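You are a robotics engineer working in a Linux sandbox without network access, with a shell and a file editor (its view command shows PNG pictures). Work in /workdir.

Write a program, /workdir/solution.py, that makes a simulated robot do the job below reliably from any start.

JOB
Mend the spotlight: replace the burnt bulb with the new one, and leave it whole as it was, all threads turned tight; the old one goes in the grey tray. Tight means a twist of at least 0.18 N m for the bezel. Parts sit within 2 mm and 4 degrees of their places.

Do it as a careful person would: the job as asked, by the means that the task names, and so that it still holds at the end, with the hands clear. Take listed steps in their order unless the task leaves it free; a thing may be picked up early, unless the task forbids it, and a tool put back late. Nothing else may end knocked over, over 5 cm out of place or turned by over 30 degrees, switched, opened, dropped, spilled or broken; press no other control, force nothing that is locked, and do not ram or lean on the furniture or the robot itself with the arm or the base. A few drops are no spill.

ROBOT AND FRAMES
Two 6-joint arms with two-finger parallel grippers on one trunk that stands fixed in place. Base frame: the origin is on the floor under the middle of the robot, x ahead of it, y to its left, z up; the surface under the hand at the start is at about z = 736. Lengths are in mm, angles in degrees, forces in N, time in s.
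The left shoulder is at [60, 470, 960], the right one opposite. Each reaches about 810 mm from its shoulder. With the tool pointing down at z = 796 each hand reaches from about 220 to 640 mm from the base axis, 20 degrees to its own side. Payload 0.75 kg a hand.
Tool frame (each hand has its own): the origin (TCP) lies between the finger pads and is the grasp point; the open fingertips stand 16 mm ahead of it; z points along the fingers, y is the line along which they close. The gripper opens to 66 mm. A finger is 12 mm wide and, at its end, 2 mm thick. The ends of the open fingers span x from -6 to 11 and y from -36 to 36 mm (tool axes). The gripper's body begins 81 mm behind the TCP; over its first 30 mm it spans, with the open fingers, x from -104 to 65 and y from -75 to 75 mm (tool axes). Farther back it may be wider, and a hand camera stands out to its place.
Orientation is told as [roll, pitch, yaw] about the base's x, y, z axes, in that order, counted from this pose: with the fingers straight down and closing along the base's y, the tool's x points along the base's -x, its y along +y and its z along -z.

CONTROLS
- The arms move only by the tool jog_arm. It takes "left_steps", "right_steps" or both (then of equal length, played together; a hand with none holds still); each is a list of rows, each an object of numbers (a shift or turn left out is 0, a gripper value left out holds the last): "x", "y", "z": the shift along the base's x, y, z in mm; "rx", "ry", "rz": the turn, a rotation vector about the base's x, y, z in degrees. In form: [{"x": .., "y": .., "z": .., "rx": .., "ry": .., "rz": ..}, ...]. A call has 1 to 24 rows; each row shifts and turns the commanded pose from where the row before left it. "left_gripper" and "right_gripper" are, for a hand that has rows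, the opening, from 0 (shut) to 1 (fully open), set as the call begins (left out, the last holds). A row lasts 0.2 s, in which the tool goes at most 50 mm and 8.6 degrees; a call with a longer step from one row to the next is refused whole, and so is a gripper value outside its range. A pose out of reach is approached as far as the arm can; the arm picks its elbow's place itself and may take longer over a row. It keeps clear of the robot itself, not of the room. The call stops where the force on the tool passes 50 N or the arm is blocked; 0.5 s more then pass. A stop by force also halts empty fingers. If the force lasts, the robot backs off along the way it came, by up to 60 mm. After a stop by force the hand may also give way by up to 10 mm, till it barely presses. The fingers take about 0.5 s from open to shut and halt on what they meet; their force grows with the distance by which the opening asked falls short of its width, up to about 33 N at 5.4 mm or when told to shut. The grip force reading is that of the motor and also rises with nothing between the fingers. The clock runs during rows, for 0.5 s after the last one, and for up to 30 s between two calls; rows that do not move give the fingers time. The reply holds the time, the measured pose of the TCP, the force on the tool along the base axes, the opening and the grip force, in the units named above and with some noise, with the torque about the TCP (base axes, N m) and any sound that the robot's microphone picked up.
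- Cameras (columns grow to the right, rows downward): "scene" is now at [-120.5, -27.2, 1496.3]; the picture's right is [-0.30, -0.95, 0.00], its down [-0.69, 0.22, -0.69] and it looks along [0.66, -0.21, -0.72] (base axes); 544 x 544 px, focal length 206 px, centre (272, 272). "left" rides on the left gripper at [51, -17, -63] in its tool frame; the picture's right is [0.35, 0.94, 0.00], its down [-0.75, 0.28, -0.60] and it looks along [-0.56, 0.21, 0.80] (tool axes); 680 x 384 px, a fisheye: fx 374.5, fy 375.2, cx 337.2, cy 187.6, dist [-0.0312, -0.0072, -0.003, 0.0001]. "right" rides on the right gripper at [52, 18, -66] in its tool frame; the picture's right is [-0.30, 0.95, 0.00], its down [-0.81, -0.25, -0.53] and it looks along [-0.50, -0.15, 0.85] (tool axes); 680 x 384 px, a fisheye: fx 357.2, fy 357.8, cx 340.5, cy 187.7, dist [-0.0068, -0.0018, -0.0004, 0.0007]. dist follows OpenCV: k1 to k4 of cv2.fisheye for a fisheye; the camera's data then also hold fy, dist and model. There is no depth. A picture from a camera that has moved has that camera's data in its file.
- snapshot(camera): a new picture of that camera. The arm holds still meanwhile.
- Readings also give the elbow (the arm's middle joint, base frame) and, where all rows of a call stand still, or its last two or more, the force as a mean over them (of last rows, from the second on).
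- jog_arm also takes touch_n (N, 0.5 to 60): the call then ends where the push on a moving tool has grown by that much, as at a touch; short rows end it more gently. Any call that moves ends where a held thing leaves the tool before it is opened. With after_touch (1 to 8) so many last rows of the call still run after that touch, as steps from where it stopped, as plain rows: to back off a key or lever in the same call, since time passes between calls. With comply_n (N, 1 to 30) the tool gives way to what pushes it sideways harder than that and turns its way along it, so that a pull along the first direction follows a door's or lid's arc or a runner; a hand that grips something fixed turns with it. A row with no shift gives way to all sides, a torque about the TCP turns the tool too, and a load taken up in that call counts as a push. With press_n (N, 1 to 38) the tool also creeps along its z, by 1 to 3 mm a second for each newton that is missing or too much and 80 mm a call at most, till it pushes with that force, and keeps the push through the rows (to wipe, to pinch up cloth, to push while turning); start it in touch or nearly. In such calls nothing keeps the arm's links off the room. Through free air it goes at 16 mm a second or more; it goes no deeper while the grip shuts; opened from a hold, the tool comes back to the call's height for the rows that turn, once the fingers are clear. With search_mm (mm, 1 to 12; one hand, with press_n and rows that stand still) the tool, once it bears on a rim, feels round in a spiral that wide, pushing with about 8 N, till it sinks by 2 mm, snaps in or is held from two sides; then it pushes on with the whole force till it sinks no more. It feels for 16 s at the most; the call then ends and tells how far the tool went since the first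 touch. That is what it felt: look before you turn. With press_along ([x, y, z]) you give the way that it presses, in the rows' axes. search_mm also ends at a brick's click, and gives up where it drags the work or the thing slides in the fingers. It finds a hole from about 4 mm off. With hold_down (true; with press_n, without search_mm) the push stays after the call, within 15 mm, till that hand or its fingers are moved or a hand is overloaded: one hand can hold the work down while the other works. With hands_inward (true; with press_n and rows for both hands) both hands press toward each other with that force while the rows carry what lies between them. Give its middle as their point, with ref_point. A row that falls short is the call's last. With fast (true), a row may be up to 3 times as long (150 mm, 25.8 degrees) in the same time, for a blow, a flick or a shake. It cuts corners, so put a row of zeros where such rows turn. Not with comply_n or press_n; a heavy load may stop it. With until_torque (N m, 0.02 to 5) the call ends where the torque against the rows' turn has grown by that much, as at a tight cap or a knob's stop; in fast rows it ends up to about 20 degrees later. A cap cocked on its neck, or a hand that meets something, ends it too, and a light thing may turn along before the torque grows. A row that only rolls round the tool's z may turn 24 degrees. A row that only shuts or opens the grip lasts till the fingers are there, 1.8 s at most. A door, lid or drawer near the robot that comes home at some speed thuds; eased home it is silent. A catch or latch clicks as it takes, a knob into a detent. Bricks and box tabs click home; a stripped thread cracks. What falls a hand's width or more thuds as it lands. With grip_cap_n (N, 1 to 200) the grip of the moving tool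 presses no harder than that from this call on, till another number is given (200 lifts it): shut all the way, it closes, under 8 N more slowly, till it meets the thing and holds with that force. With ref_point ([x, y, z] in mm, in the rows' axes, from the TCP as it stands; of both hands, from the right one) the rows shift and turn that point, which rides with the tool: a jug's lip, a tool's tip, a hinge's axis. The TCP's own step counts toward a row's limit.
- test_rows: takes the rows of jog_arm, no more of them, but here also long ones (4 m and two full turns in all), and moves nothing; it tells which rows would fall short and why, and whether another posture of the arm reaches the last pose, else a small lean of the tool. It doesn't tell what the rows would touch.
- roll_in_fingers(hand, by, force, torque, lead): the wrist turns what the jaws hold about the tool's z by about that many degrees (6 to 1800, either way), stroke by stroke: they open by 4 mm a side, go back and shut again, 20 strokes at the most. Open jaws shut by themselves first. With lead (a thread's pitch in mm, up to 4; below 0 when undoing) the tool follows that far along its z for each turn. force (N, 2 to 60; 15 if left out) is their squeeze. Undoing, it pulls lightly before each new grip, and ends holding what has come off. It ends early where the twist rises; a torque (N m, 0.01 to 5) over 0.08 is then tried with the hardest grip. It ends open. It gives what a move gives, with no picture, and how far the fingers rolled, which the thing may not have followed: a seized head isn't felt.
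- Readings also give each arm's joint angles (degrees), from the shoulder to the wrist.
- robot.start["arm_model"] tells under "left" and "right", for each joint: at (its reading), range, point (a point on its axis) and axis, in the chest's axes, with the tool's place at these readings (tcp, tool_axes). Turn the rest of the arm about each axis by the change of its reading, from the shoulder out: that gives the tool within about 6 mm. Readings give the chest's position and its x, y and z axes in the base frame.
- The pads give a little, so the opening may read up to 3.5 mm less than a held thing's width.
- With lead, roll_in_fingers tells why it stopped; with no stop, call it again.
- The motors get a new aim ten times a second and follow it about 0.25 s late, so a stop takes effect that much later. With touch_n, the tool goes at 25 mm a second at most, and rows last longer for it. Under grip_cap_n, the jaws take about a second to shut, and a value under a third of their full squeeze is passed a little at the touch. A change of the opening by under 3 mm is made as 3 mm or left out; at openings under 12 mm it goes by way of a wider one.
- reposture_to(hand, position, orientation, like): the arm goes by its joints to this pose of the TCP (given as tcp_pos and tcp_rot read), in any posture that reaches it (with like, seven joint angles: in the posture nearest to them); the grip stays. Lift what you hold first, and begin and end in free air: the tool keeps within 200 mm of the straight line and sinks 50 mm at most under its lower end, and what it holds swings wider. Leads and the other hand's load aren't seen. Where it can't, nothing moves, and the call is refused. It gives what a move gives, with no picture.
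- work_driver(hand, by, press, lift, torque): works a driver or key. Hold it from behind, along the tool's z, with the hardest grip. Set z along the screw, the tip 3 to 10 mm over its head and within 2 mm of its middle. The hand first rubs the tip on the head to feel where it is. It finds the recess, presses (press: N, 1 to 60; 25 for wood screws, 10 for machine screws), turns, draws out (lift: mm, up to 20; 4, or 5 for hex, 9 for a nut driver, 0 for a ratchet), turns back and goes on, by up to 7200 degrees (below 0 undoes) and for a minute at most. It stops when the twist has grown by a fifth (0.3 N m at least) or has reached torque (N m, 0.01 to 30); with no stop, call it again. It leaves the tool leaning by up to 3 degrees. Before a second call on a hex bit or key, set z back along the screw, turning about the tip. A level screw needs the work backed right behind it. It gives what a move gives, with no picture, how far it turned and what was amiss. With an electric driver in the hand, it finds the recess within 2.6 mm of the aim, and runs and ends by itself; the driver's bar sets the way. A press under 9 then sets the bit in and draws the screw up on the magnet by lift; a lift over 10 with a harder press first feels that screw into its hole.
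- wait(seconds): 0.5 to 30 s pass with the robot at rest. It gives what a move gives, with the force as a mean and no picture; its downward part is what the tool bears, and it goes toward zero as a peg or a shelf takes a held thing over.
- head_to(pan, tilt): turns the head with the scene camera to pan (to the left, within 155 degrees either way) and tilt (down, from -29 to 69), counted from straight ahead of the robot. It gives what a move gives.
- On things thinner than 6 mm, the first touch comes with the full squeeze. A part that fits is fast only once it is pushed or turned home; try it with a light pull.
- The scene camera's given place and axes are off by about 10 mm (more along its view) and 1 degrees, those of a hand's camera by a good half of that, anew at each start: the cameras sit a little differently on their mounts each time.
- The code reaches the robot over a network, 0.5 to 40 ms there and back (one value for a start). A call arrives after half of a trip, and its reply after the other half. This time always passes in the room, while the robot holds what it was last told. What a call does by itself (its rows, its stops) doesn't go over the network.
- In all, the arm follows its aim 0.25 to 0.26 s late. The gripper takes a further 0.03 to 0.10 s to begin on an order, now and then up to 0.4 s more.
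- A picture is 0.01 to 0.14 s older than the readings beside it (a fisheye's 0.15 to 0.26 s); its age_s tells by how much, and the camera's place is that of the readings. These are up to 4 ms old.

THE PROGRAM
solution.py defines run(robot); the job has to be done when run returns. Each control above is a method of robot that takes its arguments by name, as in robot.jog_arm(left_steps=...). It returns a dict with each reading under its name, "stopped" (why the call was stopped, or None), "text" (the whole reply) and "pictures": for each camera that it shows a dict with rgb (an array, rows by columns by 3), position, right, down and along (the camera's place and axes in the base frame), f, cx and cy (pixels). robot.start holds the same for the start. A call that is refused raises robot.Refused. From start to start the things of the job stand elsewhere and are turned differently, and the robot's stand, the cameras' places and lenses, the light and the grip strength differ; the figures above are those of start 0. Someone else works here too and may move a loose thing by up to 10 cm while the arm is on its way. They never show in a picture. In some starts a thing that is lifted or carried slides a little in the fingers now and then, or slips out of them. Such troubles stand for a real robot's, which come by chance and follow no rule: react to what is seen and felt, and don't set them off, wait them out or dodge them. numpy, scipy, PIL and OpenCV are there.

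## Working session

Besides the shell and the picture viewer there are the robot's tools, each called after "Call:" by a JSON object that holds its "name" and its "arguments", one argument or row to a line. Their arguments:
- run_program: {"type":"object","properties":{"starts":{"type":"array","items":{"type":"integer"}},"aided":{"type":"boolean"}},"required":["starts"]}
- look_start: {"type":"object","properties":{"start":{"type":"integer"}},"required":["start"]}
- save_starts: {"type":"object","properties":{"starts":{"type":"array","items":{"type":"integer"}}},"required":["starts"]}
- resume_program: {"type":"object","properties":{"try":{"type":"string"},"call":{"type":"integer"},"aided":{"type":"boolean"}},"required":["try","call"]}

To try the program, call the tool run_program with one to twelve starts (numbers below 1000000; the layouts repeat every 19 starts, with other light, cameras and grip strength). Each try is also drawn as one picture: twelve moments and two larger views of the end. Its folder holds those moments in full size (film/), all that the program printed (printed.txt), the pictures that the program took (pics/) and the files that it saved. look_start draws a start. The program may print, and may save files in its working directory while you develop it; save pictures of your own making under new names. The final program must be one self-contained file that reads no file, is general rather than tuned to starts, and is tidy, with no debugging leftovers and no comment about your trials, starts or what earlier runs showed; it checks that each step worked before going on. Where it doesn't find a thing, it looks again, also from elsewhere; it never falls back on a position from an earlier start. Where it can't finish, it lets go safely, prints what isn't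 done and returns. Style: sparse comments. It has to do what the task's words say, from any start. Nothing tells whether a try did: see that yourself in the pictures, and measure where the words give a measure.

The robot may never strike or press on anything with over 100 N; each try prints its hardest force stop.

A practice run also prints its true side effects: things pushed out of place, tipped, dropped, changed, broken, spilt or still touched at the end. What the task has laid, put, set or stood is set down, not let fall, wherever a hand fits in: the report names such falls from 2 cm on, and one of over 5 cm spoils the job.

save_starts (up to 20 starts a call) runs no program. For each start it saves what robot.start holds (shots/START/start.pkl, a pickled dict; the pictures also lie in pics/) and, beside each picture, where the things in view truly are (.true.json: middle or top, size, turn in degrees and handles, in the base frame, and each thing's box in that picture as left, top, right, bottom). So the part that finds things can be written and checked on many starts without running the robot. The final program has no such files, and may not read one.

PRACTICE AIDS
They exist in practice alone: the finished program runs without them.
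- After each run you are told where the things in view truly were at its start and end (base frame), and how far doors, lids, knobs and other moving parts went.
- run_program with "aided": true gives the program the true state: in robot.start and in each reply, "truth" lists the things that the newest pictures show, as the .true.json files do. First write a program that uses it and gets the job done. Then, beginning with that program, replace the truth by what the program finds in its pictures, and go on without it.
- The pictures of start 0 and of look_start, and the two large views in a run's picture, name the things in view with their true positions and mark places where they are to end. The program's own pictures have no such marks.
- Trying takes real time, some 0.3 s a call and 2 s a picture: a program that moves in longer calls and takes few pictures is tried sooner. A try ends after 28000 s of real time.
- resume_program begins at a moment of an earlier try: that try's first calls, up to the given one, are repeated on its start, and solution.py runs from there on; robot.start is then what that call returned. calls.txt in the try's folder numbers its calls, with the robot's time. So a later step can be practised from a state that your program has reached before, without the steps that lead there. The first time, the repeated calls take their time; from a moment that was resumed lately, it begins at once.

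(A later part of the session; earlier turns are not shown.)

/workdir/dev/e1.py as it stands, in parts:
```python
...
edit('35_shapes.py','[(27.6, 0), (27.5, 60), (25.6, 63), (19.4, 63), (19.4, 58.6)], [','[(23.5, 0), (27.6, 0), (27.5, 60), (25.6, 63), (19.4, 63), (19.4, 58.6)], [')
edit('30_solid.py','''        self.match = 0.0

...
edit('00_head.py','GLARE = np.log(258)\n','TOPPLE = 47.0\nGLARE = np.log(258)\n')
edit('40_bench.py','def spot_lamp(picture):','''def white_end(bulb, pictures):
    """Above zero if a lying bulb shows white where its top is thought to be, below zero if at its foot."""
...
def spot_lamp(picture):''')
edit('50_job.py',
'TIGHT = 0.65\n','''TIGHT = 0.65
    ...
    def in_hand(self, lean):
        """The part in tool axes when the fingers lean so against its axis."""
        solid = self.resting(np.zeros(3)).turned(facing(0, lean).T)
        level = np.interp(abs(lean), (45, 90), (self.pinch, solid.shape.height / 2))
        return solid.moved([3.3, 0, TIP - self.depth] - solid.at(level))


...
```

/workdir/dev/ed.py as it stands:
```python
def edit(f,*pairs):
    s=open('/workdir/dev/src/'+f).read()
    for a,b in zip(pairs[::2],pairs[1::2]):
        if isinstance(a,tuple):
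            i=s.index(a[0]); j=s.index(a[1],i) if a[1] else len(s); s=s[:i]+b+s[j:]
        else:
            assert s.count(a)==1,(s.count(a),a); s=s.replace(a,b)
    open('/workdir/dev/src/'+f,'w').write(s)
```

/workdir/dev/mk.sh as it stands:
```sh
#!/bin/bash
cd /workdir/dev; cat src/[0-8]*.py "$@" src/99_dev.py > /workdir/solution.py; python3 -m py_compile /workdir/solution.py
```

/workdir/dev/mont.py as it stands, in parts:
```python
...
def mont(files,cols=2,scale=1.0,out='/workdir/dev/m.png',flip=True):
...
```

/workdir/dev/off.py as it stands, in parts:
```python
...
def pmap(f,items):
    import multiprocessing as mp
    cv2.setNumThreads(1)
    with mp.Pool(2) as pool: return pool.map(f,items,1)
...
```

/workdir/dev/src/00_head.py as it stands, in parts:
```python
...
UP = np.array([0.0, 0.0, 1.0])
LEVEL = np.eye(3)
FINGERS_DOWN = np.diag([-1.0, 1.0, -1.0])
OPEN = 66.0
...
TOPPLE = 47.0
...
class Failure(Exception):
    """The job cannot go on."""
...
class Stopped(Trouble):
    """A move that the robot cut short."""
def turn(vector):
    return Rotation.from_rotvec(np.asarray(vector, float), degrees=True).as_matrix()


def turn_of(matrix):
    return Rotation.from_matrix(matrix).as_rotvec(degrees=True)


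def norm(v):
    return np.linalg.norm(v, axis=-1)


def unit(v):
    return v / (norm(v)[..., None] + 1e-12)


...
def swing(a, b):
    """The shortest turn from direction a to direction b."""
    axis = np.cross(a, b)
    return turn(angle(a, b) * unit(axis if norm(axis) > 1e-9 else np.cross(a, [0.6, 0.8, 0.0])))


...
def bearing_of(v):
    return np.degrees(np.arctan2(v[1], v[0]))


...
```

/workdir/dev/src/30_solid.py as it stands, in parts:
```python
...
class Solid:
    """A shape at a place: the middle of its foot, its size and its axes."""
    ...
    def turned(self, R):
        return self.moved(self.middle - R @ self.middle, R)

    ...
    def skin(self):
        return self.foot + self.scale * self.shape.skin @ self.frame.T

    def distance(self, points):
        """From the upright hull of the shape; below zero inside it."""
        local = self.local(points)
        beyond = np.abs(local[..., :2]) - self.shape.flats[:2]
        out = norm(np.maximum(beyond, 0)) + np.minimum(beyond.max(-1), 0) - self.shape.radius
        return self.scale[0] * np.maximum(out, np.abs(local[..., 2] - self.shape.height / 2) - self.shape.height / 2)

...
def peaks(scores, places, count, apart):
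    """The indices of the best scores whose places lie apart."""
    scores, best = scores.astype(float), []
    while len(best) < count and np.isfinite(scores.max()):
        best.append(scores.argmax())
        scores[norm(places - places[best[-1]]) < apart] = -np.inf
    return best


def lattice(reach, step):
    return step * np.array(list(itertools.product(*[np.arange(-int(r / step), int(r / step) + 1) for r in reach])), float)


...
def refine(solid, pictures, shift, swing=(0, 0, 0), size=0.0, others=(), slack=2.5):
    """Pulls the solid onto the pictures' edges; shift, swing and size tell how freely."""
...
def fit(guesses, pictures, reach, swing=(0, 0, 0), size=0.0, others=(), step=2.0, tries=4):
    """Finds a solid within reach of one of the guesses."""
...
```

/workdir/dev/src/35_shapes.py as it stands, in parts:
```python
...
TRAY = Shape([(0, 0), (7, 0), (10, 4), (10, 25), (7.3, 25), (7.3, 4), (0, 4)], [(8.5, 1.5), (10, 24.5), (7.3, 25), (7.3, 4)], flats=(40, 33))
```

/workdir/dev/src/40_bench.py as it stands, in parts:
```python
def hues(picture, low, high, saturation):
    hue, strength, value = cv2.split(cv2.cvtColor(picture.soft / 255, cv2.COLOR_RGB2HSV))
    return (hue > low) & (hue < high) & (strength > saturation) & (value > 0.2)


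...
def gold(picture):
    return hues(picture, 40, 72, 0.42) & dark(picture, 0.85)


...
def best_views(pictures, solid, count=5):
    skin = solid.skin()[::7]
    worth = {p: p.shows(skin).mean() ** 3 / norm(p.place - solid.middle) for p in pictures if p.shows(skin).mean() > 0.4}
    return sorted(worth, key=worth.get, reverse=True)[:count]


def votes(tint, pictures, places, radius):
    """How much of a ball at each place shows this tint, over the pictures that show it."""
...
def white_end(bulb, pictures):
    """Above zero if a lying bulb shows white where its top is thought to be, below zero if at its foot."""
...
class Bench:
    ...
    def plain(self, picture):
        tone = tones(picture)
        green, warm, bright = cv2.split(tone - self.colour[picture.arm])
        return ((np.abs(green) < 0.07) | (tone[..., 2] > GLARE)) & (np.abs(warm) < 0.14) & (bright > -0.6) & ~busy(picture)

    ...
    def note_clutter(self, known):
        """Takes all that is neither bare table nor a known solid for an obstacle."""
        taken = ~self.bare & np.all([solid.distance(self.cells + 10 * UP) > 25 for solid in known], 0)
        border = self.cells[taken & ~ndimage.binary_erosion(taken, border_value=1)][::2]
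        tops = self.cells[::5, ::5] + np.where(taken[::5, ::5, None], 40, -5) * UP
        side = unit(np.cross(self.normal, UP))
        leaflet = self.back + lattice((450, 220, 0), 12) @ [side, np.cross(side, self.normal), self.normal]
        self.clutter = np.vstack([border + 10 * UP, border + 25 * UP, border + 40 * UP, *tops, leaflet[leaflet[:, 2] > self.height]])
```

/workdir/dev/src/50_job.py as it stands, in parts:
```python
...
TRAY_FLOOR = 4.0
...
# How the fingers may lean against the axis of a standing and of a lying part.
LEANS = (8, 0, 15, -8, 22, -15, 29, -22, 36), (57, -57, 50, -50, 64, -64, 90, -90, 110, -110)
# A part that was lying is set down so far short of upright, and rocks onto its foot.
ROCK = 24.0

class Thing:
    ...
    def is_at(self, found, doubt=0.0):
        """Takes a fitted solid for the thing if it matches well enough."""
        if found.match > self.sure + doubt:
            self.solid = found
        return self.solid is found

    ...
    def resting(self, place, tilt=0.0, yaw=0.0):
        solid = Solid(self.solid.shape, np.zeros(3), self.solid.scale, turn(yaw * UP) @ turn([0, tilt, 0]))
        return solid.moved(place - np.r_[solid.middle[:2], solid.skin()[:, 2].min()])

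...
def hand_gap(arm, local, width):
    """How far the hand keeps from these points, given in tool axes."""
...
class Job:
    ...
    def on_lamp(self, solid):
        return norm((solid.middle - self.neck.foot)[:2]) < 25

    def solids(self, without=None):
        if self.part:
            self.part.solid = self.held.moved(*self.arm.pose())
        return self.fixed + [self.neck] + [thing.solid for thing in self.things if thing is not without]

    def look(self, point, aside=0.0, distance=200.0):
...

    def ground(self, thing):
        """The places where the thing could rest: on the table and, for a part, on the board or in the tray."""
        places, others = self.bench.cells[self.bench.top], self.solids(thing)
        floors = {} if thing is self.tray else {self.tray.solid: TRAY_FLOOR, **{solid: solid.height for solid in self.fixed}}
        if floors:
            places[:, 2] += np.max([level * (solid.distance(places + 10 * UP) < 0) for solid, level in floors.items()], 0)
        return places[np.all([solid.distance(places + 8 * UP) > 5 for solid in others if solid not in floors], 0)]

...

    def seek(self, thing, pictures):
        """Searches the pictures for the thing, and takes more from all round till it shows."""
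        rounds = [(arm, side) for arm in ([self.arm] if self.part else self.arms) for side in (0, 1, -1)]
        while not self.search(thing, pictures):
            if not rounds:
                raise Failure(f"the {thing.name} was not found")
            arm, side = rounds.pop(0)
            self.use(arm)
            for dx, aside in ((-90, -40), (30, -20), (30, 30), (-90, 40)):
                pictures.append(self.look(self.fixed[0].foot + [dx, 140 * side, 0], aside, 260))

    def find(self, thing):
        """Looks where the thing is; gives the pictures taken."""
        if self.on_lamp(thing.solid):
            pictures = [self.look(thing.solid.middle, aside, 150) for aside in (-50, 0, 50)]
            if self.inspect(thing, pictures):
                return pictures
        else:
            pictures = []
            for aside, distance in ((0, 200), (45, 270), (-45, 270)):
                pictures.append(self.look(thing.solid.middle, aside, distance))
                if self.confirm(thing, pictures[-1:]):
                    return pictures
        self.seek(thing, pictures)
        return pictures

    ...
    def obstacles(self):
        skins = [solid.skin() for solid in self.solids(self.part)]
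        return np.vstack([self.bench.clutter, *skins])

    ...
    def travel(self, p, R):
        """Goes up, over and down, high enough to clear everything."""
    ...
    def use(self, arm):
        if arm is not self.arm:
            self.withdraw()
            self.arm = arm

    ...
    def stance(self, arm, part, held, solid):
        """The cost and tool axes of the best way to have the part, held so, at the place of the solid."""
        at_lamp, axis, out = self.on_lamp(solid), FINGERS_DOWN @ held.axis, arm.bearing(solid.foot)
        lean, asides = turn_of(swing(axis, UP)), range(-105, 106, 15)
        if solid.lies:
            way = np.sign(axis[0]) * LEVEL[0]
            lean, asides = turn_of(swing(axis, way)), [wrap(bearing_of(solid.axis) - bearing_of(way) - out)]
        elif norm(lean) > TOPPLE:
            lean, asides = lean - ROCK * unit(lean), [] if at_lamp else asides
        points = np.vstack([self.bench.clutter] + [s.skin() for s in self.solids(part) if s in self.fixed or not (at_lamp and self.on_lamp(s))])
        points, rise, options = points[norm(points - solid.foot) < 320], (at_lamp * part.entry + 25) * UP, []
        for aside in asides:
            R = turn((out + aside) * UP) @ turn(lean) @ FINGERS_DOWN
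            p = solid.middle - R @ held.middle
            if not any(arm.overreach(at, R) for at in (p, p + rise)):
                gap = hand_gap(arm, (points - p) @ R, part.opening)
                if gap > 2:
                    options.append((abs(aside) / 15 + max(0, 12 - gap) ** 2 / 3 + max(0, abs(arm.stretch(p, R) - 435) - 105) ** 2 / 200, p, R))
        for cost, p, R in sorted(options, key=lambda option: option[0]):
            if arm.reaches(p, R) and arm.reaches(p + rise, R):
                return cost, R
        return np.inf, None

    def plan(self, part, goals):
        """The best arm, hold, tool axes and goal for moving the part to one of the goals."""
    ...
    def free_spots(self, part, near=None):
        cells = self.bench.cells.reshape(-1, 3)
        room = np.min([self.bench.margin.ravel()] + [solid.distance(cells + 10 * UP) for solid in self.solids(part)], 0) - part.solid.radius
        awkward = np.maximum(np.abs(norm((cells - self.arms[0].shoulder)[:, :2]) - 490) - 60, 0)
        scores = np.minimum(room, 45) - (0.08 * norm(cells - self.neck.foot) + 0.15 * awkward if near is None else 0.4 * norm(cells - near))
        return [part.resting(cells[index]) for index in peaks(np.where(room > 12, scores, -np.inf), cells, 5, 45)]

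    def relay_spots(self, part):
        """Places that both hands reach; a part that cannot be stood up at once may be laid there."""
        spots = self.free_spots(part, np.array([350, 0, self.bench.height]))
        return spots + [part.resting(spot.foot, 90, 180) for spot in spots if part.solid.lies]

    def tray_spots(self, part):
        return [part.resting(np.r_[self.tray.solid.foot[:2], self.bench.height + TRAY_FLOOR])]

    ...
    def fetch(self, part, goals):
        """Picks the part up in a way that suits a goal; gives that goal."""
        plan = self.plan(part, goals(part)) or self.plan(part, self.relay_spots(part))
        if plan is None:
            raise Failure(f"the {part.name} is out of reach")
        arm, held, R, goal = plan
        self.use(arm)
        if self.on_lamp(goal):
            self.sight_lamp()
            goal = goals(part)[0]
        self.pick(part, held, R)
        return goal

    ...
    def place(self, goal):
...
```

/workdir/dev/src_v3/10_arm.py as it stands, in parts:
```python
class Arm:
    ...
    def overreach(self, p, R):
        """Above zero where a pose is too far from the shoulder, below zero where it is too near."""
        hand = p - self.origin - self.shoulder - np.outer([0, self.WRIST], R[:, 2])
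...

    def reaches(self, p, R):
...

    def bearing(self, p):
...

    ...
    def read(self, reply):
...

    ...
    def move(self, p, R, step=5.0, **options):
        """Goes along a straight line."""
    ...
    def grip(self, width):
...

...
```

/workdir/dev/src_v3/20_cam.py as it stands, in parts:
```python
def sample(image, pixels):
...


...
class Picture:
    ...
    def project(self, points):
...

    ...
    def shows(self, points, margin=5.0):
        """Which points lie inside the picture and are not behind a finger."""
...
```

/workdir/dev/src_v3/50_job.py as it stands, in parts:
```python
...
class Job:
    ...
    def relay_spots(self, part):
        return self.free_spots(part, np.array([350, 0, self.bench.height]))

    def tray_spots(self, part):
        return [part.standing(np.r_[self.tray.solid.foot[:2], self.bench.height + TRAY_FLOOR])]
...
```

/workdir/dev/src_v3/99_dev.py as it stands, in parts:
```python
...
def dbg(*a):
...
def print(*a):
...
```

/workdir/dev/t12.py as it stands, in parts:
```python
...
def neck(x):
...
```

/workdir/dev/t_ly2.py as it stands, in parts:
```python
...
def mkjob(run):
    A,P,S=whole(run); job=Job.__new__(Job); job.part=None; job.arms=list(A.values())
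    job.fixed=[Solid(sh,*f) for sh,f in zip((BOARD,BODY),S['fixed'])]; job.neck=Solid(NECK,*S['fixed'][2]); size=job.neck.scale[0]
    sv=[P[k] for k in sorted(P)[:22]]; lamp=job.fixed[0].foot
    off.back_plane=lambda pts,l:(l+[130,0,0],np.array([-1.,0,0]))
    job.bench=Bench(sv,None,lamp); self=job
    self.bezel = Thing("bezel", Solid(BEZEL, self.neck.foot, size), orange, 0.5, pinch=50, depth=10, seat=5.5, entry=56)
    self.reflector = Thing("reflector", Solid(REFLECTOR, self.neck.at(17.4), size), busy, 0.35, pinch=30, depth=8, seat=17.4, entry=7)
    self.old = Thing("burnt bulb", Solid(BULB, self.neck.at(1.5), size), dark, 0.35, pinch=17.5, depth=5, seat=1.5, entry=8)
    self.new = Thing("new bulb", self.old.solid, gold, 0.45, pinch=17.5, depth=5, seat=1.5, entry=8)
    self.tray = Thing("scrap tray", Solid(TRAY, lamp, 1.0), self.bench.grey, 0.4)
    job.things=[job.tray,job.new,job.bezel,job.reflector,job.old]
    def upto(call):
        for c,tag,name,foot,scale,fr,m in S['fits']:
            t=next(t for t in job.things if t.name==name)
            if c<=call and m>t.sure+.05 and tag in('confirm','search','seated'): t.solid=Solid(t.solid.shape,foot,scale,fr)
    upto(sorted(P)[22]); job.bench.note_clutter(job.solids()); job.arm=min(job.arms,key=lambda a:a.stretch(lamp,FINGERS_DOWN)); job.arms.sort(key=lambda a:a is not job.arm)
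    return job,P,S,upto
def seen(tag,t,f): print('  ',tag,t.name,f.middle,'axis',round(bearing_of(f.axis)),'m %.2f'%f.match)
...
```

```bash
cd /workdir/dev && cat > e2.py <<'E'
from ed import edit
edit('30_solid.py','np.isfinite(scores.max())','np.isfinite(scores).any()')
edit('40_bench.py','hues(picture, 40, 72, 0.42)','hues(picture, 38, 72, 0.42)')
edit('50_job.py',
('    def ground(self, thing):','    def seek('),'''    def likely_places(self, thing, pictures):
        """Where the thing's tint shows most: on the table and, for a part, also in the tray and on the board."""
        model, cells, floors = thing.resting(np.zeros(3)), self.bench.cells[self.bench.top], [(None, 0, 2)]
        if thing is not self.tray:
            floors = [(None, 0, 8), (self.tray.solid, TRAY_FLOOR, 2)] + [(solid, solid.height, 2) for solid in self.fixed]
        for floor, level, count in floors:
            places = cells[floor.distance(cells + 10 * UP) < 0] + level * UP if floor else cells
            places = places[np.all([solid.distance(places + 8 * UP) > 5 for solid in self.solids(thing) if solid is not floor], 0)]
            yield from places[peaks(votes(thing.tint, pictures, places + model.middle, 0.7 * model.bulk), places, count, 1.5 * model.bulk)]

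    def fit_standing(self, thing, pictures, place):
        guesses = [thing.resting(place, 0, yaw) for yaw in range(0, 180 if thing is self.tray else 1, 10)]
        found = fit(guesses, best_views(pictures, guesses[0]), (16, 16, 0.5), (0, 0, 8), others=self.solids(thing), step=4, tries=3)
        if thing is self.tray:
            guesses = [Solid(TRAY, found.foot, 1 + change, found.frame) for change in lattice((0.11, 0.11, 0), 0.035)]
            found = fit(guesses, best_views(pictures, found), (6, 6, 1), (0, 0, 3), 0.03, self.solids(thing))
        return found

    def fit_lying(self, part, pictures, place):
        guesses, others = [part.resting(place, 90, yaw) for yaw in range(0, 180, 15)], self.solids(part)
        views = best_views(pictures, guesses[0])
        found = fit(guesses, views, (15, 15, 1), (0, 0, 8), others=others, step=2.5, tries=6)
        ways = [refine(way, views, (3, 3, 1), (0, 0, 8), others=others) for way in (found, found.turned(turn(180 * UP)))]
        return max(ways, key=lambda way: white_end(way, pictures) if part is self.new else way.match)

    def search(self, thing, pictures):
        """Whether the pictures show the thing anywhere on the table, standing or lying; notes its place."""
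        places = list(self.likely_places(thing, pictures))
        doubt = lambda solid: 0.2 / (len(best_views(pictures, solid)) or 1) + 0.06 * solid.lies
        fits = [self.fit_standing(thing, pictures, place) for place in places]
        if thing in (self.old, self.new, self.bezel) and all(solid.match < 0.7 for solid in fits):
            fits += [self.fit_lying(thing, pictures, place) for place in places]
        found = max(fits, key=lambda solid: solid.match - doubt(solid))
        seen("search", thing, found)
        return thing.is_at(found, doubt(found))

''')
E
python3 e2.py; python3 t_ly2.py
```

```text
028_start209 [328.03 112.25 748.25]
   search new bulb [327.46 111.35 748.46] axis 132 m 0.57
False 7.000629901885986 11.629709490205137
   search new bulb [327.4  111.46 748.2 ] axis 132 m 0.57
True 13.39887022972107 0.07033565752604537
plan new bulb inf None
plan new bulb inf None
0.0845189094543457
plan new bulb inf None
0 None
plan new bulb 72.96 ('left', 110, -18, array([356.16, 108.12, 748.5 ]))
30 True
plan new bulb 43.36 ('left', 90, 12, array([371.16,   6.12, 748.5 ]))
60 True
plan new bulb 69.52 ('left', 110, 42, array([356.16, 108.12, 748.5 ]))
90 True
plan new bulb inf None
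120 None
plan new bulb inf None
150 None
plan new bulb inf None
180 None
plan new bulb inf None
210 None
plan new bulb 44.63 ('left', 90, 12, array([371.16,   6.12, 748.5 ]))
240 True
plan new bulb inf None
270 None
plan new bulb inf None
300 None
plan new bulb inf None
330 None
028_start212 [419.77 159.32 753.63]
   search new bulb [417.64 157.98 752.74] axis 56 m 0.53
False 6.653566598892212 10.724231273598129
   search new bulb [417.78 157.96 752.53] axis 57 m 0.56
False 13.902998447418213 11.457754841993225
plan new bulb inf None
plan new bulb inf None
0.1827223300933838
plan new bulb inf None
0 None
plan new bulb inf None
30 None
plan new bulb inf None
60 None
plan new bulb inf None
90 None
plan new bulb inf None
120 None
plan new bulb inf None
150 None
plan new bulb inf None
180 None
plan new bulb inf None
210 None
plan new bulb inf None
240 None
plan new bulb inf None
270 None
plan new bulb inf None
300 None
plan new bulb inf None
330 None
```

View /workdir/dev/m.png

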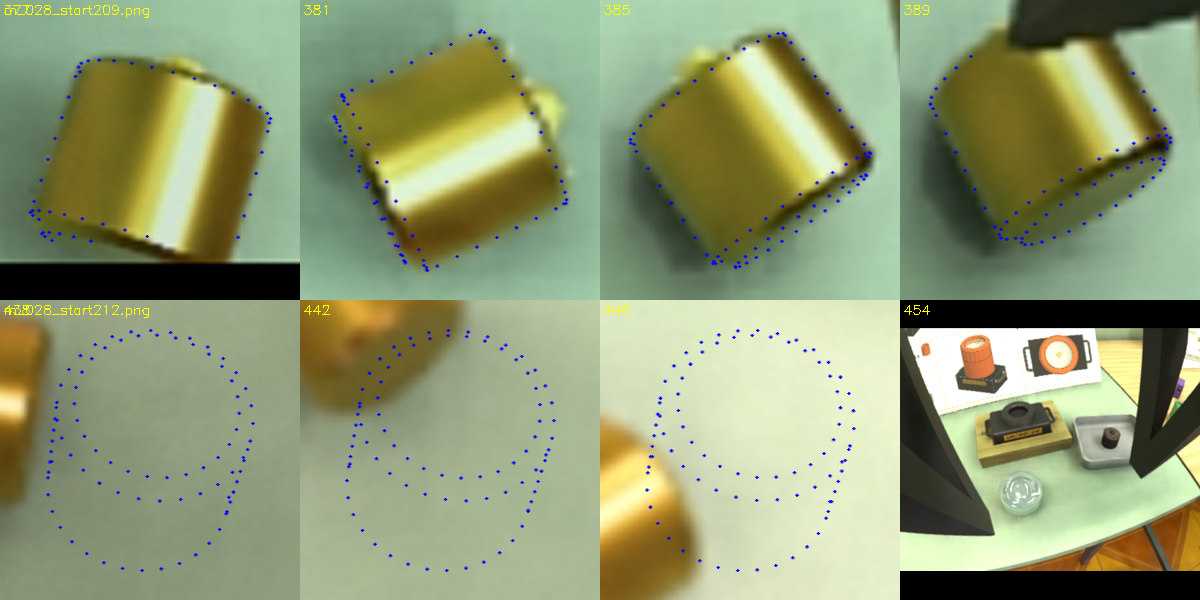

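```bash
cd /workdir/dev && sed -i 's/upto(sorted(P)\[22\]); job.bench/upto(next(c for c,tag,name,*_ in S["fits"] if name=="bezel")-1); job.bench/' t_ly2.py && cat > t_ly5.py <<'E'
from t_ly2 import *
off.ROCK=28
for run,c in (('028_start209',[327,111]),('028_start212',[418,158])):
    job,P,S,upto=mkjob(run); upto(370 if '209' in run else 420); part=job.new; arm=job.arm
    spots=job.relay_spots(part); print([s.foot for s in spots])
    for lean in (52,-52,59,-59,66,-66,90,-90):
        held=part.in_hand(lean); row=[]
        for y in range(0,360,30):
            s=part.solid=part.resting(np.r_[c,job.bench.height],90,y)
            axis=FINGERS_DOWN@held.axis; way=np.sign(axis[0])*LEVEL[0]; R=turn((y-bearing_of(way))*UP)@swing(axis,way)@FINGERS_DOWN; p=s.middle-R@held.middle
            pts=np.vstack([job.bench.clutter]+[x.skin() for x in job.solids(part)])
            row.append('%4d%s%s'%(hand_gap(arm,(pts-p)@R,part.opening),'o' if arm.overreach(p,R) else ' ','r' if not arm.reaches(p,R) else ' '))
        print(lean,*row,'| goal',[round(job.stance(arm,part,held,g)[0],1) for g in spots])
E
python3 t_ly5.py
```

```text
[array([395.25, -20.88, 735.73]), array([359.25,   6.12, 735.73]), array([407.25, -65.88, 735.73]), array([416.25,  21.12, 735.73]), array([344.25, 108.12, 735.73])]
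52  -22    -32    -32    -11 r  -14 r  -14 r  -14    -14    -15    -15     -8 r  -22   | goal [1.0, np.float64(7.6), np.float64(3.3), np.float64(3.0), np.float64(10.3)]
-52   -2     -8    -19     -6 r  -13 r  -18 r  -14    -19    -16     -4     -3 r    4 r | goal [np.float64(14.4), np.float64(15.2), inf, np.float64(8.5), np.float64(0.5)]
59  -10    -22    -16     -4     -4 r   -5 r   -7     -7     -3     -4     -3    -10   | goal [1.0, np.float64(7.4), np.float64(1.1), np.float64(4.3), inf]
-59    0     -7    -12     -4     -8 r  -10 r  -10    -10     -9     -4     -3 r    7 r | goal [inf, inf, inf, inf, np.float64(27.0)]
66    0     -9     -2     -5     -5 r   -5 r   -6     -7     -5     -4     -4      1   | goal [np.float64(15.7), np.float64(7.7), np.float64(5.1), np.float64(32.0), inf]
-66    0     -2     -2     -5     -5 r   -5 r   -6     -7     -5     -4     -4 r    3 r | goal [inf, inf, inf, inf, inf]
90    6      5     -3     -6     -6 r   -3      6      5     -3     -6     -6     -3   | goal [inf, inf, inf, inf, inf]
-90    6      5     -3     -6     -6     -3      6      5     -3     -6     -6 r   -3   | goal [inf, inf, inf, inf, inf]
[array([320.77, -17.06, 742.06]), array([434.77,  63.94, 742.06]), array([383.77, -17.06, 742.06]), array([320.77, 102.94, 742.06]), array([302.77,  24.94, 742.06])]
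52  -73or  -71or  -24or  -15or  -15or  -15or  -12or  -22or  -31 r  -31or  -22or  -71or | goal [np.float64(16.7), inf, np.float64(15.8), np.float64(15.9), inf]
-52  -52or  -41or  -12or  -12or   -8or  -13or  -13or  -11or   -7or  -12or   -4or  -43or | goal [inf, inf, inf, inf, inf]
59  -64or  -50or   -6or   -7or   -8or   -3or   -7or  -17or  -20or  -20or   -8or  -49or | goal [inf, np.float64(13.3), inf, inf, inf]
-59  -19or  -19or   -4or   -7or   -8or   -4or   -7or   -7or    5or   -3or    8or  -19or | goal [inf, inf, inf, inf, inf]
66  -31or  -29or   -3or   -6or   -8or   -4or   -7or   -8or   -8or   -8or    7or  -27or | goal [inf, np.float64(19.3), inf, inf, inf]
-66   -3or   -2or   -3or   -6or   -8or   -4or   -7or   -7or    1or    5or    8or    2or | goal [inf, inf, inf, inf, inf]
90    1or   -3or   -3or    2or    8or    0or    1or   -3or   -3or    2or    8or    0or | goal [inf, inf, inf, inf, inf]
-90    1or   -3or   -3or    2or    8or    0or    1or   -3or   -3or    2or    8or    0or | goal [inf, inf, inf, inf, inf]
```

```bash
cd /workdir/dev && cat > e3.py <<'E'
from ed import edit
edit('50_job.py',
'(57, -57, 50, -50, 64, -64, 90, -90, 110, -110)','(59, -59, 52, -52, 66, -66, 90, -90, 110, -110)','ROCK = 24.0','ROCK = 28.0',
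('    def search(self, thing, pictures):','    def find('),'''    def search(self, thing, pictures, fit_at):
        """Whether the pictures show the thing anywhere on the table; notes its place."""
        doubt = lambda solid: 0.2 / max(len(best_views(pictures, solid)), 1)
        fits = [fit_at(thing, pictures, place) for place in self.likely_places(thing, pictures)]
        found = max(fits, key=lambda solid: solid.match - doubt(solid))
        seen("search", thing, found)
        return thing.is_at(found, doubt(found))

    def seek(self, thing, pictures):
        """Searches the pictures for the thing, and takes more from all round till it shows."""
        rounds = [(arm, side) for arm in ([self.arm] if self.part else self.arms) for side in (0, 1, -1)]
        while not self.search(thing, pictures, self.fit_standing):
            if not rounds:
                if thing in (self.old, self.new, self.bezel) and self.search(thing, pictures, self.fit_lying):
                    return
                raise Failure(f"the {thing.name} was not found")
            arm, side = rounds.pop(0)
            self.use(arm)
            for dx, aside in ((-90, -40), (30, -20), (30, 30), (-90, 40)):
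                pictures.append(self.look(self.fixed[0].foot + [dx, 140 * side, 0], aside, 260))

''')
E
python3 e3.py; cat > t_ly6.py <<'E'
from t_ly2 import *
import os
runs=sorted(os.path.basename(d) for a in('026','027') for d in glob.glob(f'/workdir/runs/{a}_*'))[:20]
off.dbg=lambda *a:0
def one(run):
    job,P,S,upto=mkjob(run); sv=[P[k] for k in sorted(P)[:22]]; part=job.new; b=job.bench
    c=next(c for c,tag,name,*_ in S['fits'] if name=='new bulb' and tag.startswith('hold')); upto(c-10); src=part.solid.foot.copy(); rng=np.random.default_rng(1)
    full=b.clutter; ij=np.clip(np.round((full-b.cells[0,0])[:,:2]/3).astype(int),0,np.array(b.top.shape)-1)
    before=(np.cumsum(b.top,0)<3)&b.top.any(0); front=full[~before[ij[:,0],ij[:,1]]|(full[:,2]<b.height)]
    thr=sum(1*(p.shows(front)&(sample(np.float32(b.plain(p)),p.project(front))>.5)) for p in sv); carved=front[(thr<2)|(front[:,2]<b.height)|((front-b.back)@b.normal<5)]
    res=np.zeros((3,3),int); n=0
    while n<12:
        f=rng.random(); pl=np.r_[(src*f+job.neck.foot*(1-f))[:2]+rng.normal(0,40,2),b.height]; k=tuple(np.round((pl-b.cells[0,0])[:2]/3).astype(int))
        if b.margin[k]<12 or min(s.distance(pl+10*UP) for s in job.solids(part))<14: continue
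        n+=1; part.solid=part.resting(pl,90,rng.random()*360)
        for i,cl in enumerate((full,front,carved)):
            b.clutter=cl; p=job.plan(part,job.relay_spots(part)); res[i,2 if p is None else int(p[3].lies)]+=1
    im=np.zeros(b.top.shape+(3,),np.uint8); im[b.top]=90; im[b.bare]=200; im[before]=(120,60,0)
    return res,im[::-1,::-1]
R=pmap(one,runs); print(sum(r for r,_ in R)); mont([im for _,im in R],4)
E
python3 t_ly6.py
```

```text
[[ 38  68 134]
 [107  22 111]
 [111  21 108]]
```

View /workdir/dev/m.png

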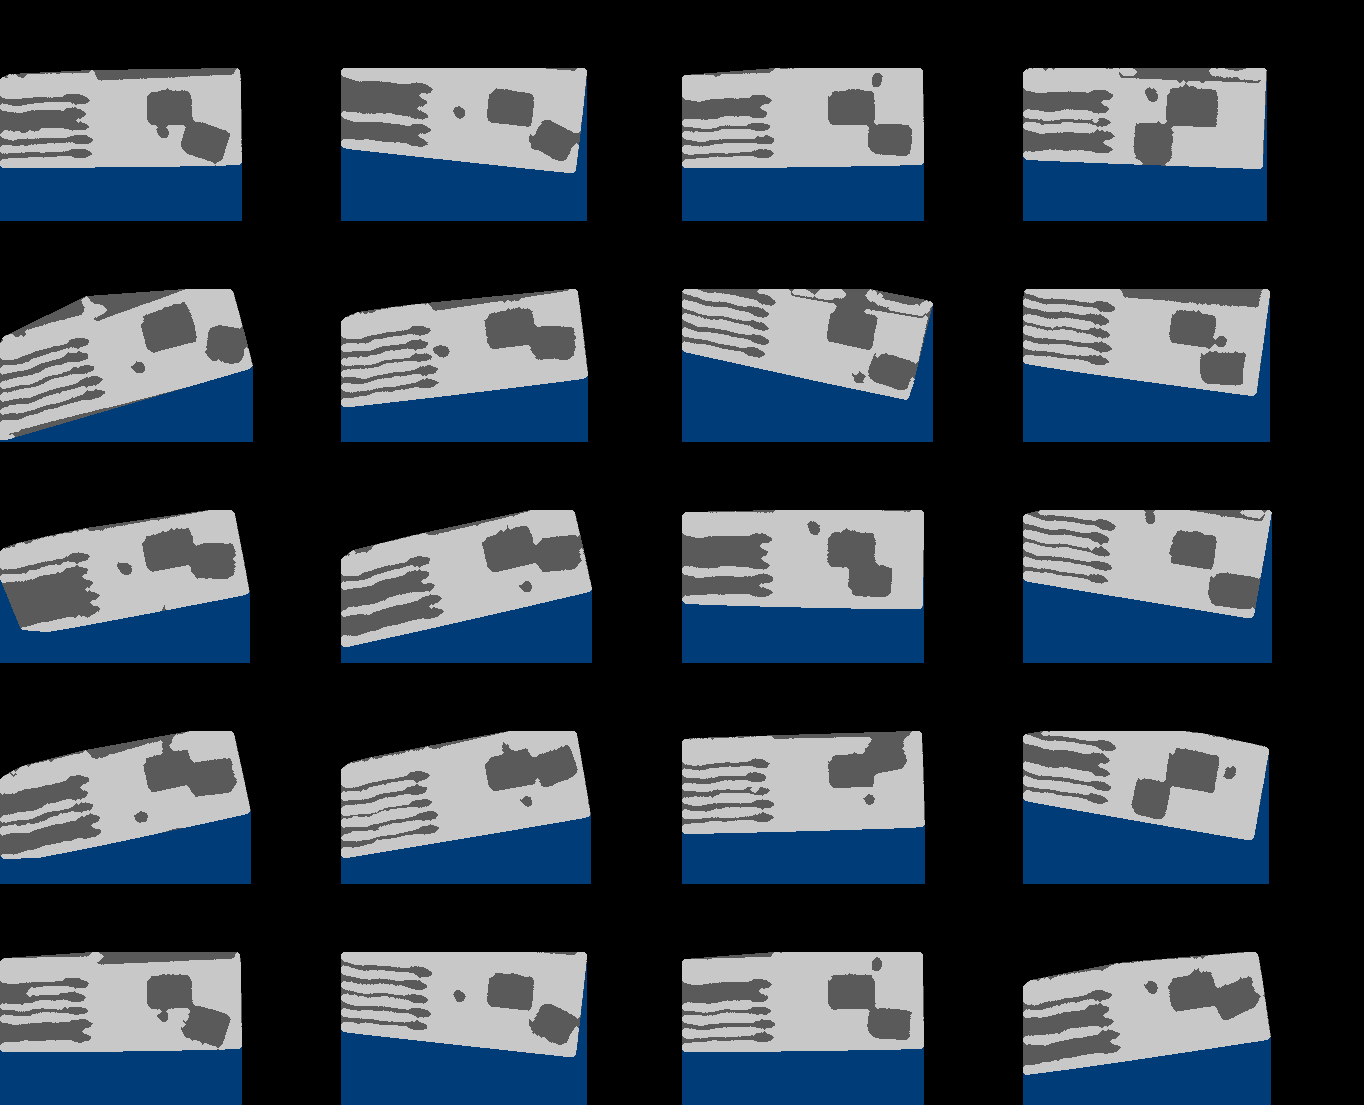

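```bash
cd /workdir/dev && cat > e4.py <<'E'
from ed import edit
edit('40_bench.py','''        """Takes all that is neither bare table nor a known solid for an obstacle."""
        taken = ~self.bare & np.all(''','''        """Takes for an obstacle all that is not bare table, the air before its edge or a known solid."""
        air = (np.cumsum(self.top, 0) < 3) & self.top.any(0)
        taken = ~self.bare & ~air & np.all(''')
edit('50_job.py',
('        at_lamp, axis, out = self','        points = np.vstack([self.bench.clutter] + [s.skin()'),'''        at_lamp, axis = self.on_lamp(solid), FINGERS_DOWN @ held.axis
        yaw, lean, about, asides = arm.bearing(solid.foot), turn_of(swing(axis, UP)), UP, range(-105, 106, 15)
        if solid.lies:
            way = np.sign(axis[0]) * LEVEL[0]
            yaw, lean, about, asides = bearing_of(solid.axis) - bearing_of(way), turn_of(swing(axis, way)), solid.axis, range(-24, 25, 12)
        elif norm(lean) > TOPPLE:
            lean, asides = lean - ROCK * unit(lean), [] if at_lamp else asides
''',
'R = turn((out + aside) * UP) @ turn(lean) @ FINGERS_DOWN','R = turn(aside * about) @ turn(yaw * UP) @ turn(lean) @ FINGERS_DOWN')
E
python3 e4.py; sed -i 's/for i,cl in enumerate((full,front,carved))/for i,cl in enumerate((full,full[full[:,2]<b.height]))/' t_ly6.py; python3 t_ly6.py
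```

```text
[[ 68 104  68]
 [ 96  98  46]
 [  0   0   0]]
```

```bash
cd /workdir/dev && cat > e5.py <<'E'
from ed import edit
edit('50_job.py',
('        """Places that both hands reach;','    def tray_spots'),'''        return self.free_spots(part, np.array([350, 0, self.bench.height]))

''',
'''        """Picks the part up in a way that suits a goal; gives that goal."""
        plan = self.plan(part, goals(part)) or self.plan(part, self.relay_spots(part))
''','''        """Picks the part up in a way that suits a goal, or else a place where it can be gripped anew; gives that place."""
        plan = self.plan(part, goals(part)) or self.plan(part, self.relay_spots(part))
        if plan is None and part.solid.lies:
            plan = self.plan(part, [part.resting(spot.foot, 90, 180) for spot in self.relay_spots(part)])
''')
E
python3 e5.py; python3 - <<'E'
s=open('/workdir/dev/t_ly6.py').read()
i=s.index('        for i,cl in'); j=s.index('    im=np.zeros')
s=s[:i]+'''        for i in range(3):
            if job.plan(part,job.relay_spots(part)): res[0,i]+=1; break
            p=job.plan(part,[part.resting(s.foot,90,180) for s in job.relay_spots(part)])
            if p is None: res[1,i]+=1; break
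            part.solid=p[3]
        else: res[2,0]+=1
'''+s[j:]
open('/workdir/dev/t_ly6.py','w').write(s)
E
python3 t_ly6.py
```

```text
[[103  60   6]
 [ 68   0   0]
 [  3   0   0]]
```

```bash
cd /workdir/dev && cat > x_fall.py <<'E'


import random
RND = random.SystemRandom()
FALL = dict(name=RND.choice(['new bulb', 'new bulb', 'new bulb', 'burnt bulb', 'bezel']), skip=True, along=True)
def lifted(job, before, after):
    dbg('LIFT', FALL['along'], after.tcp - before.tcp)
    along, FALL['along'] = FALL['along'], False
    return along
_unscrew, _place = Job.unscrew, Job.place
def _skip(self):
    if FALL['skip']: FALL['skip'] = False
    else: _unscrew(self)
def _falling(self, goal):
    arm, part = self.arm, self.part
    if part.name != FALL['name']: return _place(self, goal)
    FALL['name'] = None; points = self.obstacles(); spots = self.free_spots(part)[:2]
    for up in range(3, 80, 6):
        for spot, aside, tilt in RND.sample(list(itertools.product(spots, range(-120, 121, 30), (56, -56))), 18 * len(spots)):
            R = turn((arm.bearing(spot.foot) + aside) * UP) @ turn([0, tilt, 0]) @ swing(FINGERS_DOWN @ self.held.axis, UP) @ FINGERS_DOWN
            p = part.resting(spot.foot, 56).middle + up * UP - R @ self.held.middle
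            if arm.reaches(p, R) and arm.reaches(p + 45 * UP, R) and hand_gap(arm, (points - p) @ R, 66) > 5:
                self.travel(p + 20 * UP, R); arm.move(p, R); print('EMULATED topple', part.name, up); arm.grip(OPEN); arm.move(p + 45 * UP, R); arm.grip(0)
                raise Stopped('the held thing left the tool')
    return _place(self, goal)
Job.unscrew, Job.place = _skip, _falling
E
./mk.sh x_fall.py
```

```text
(no output)
```

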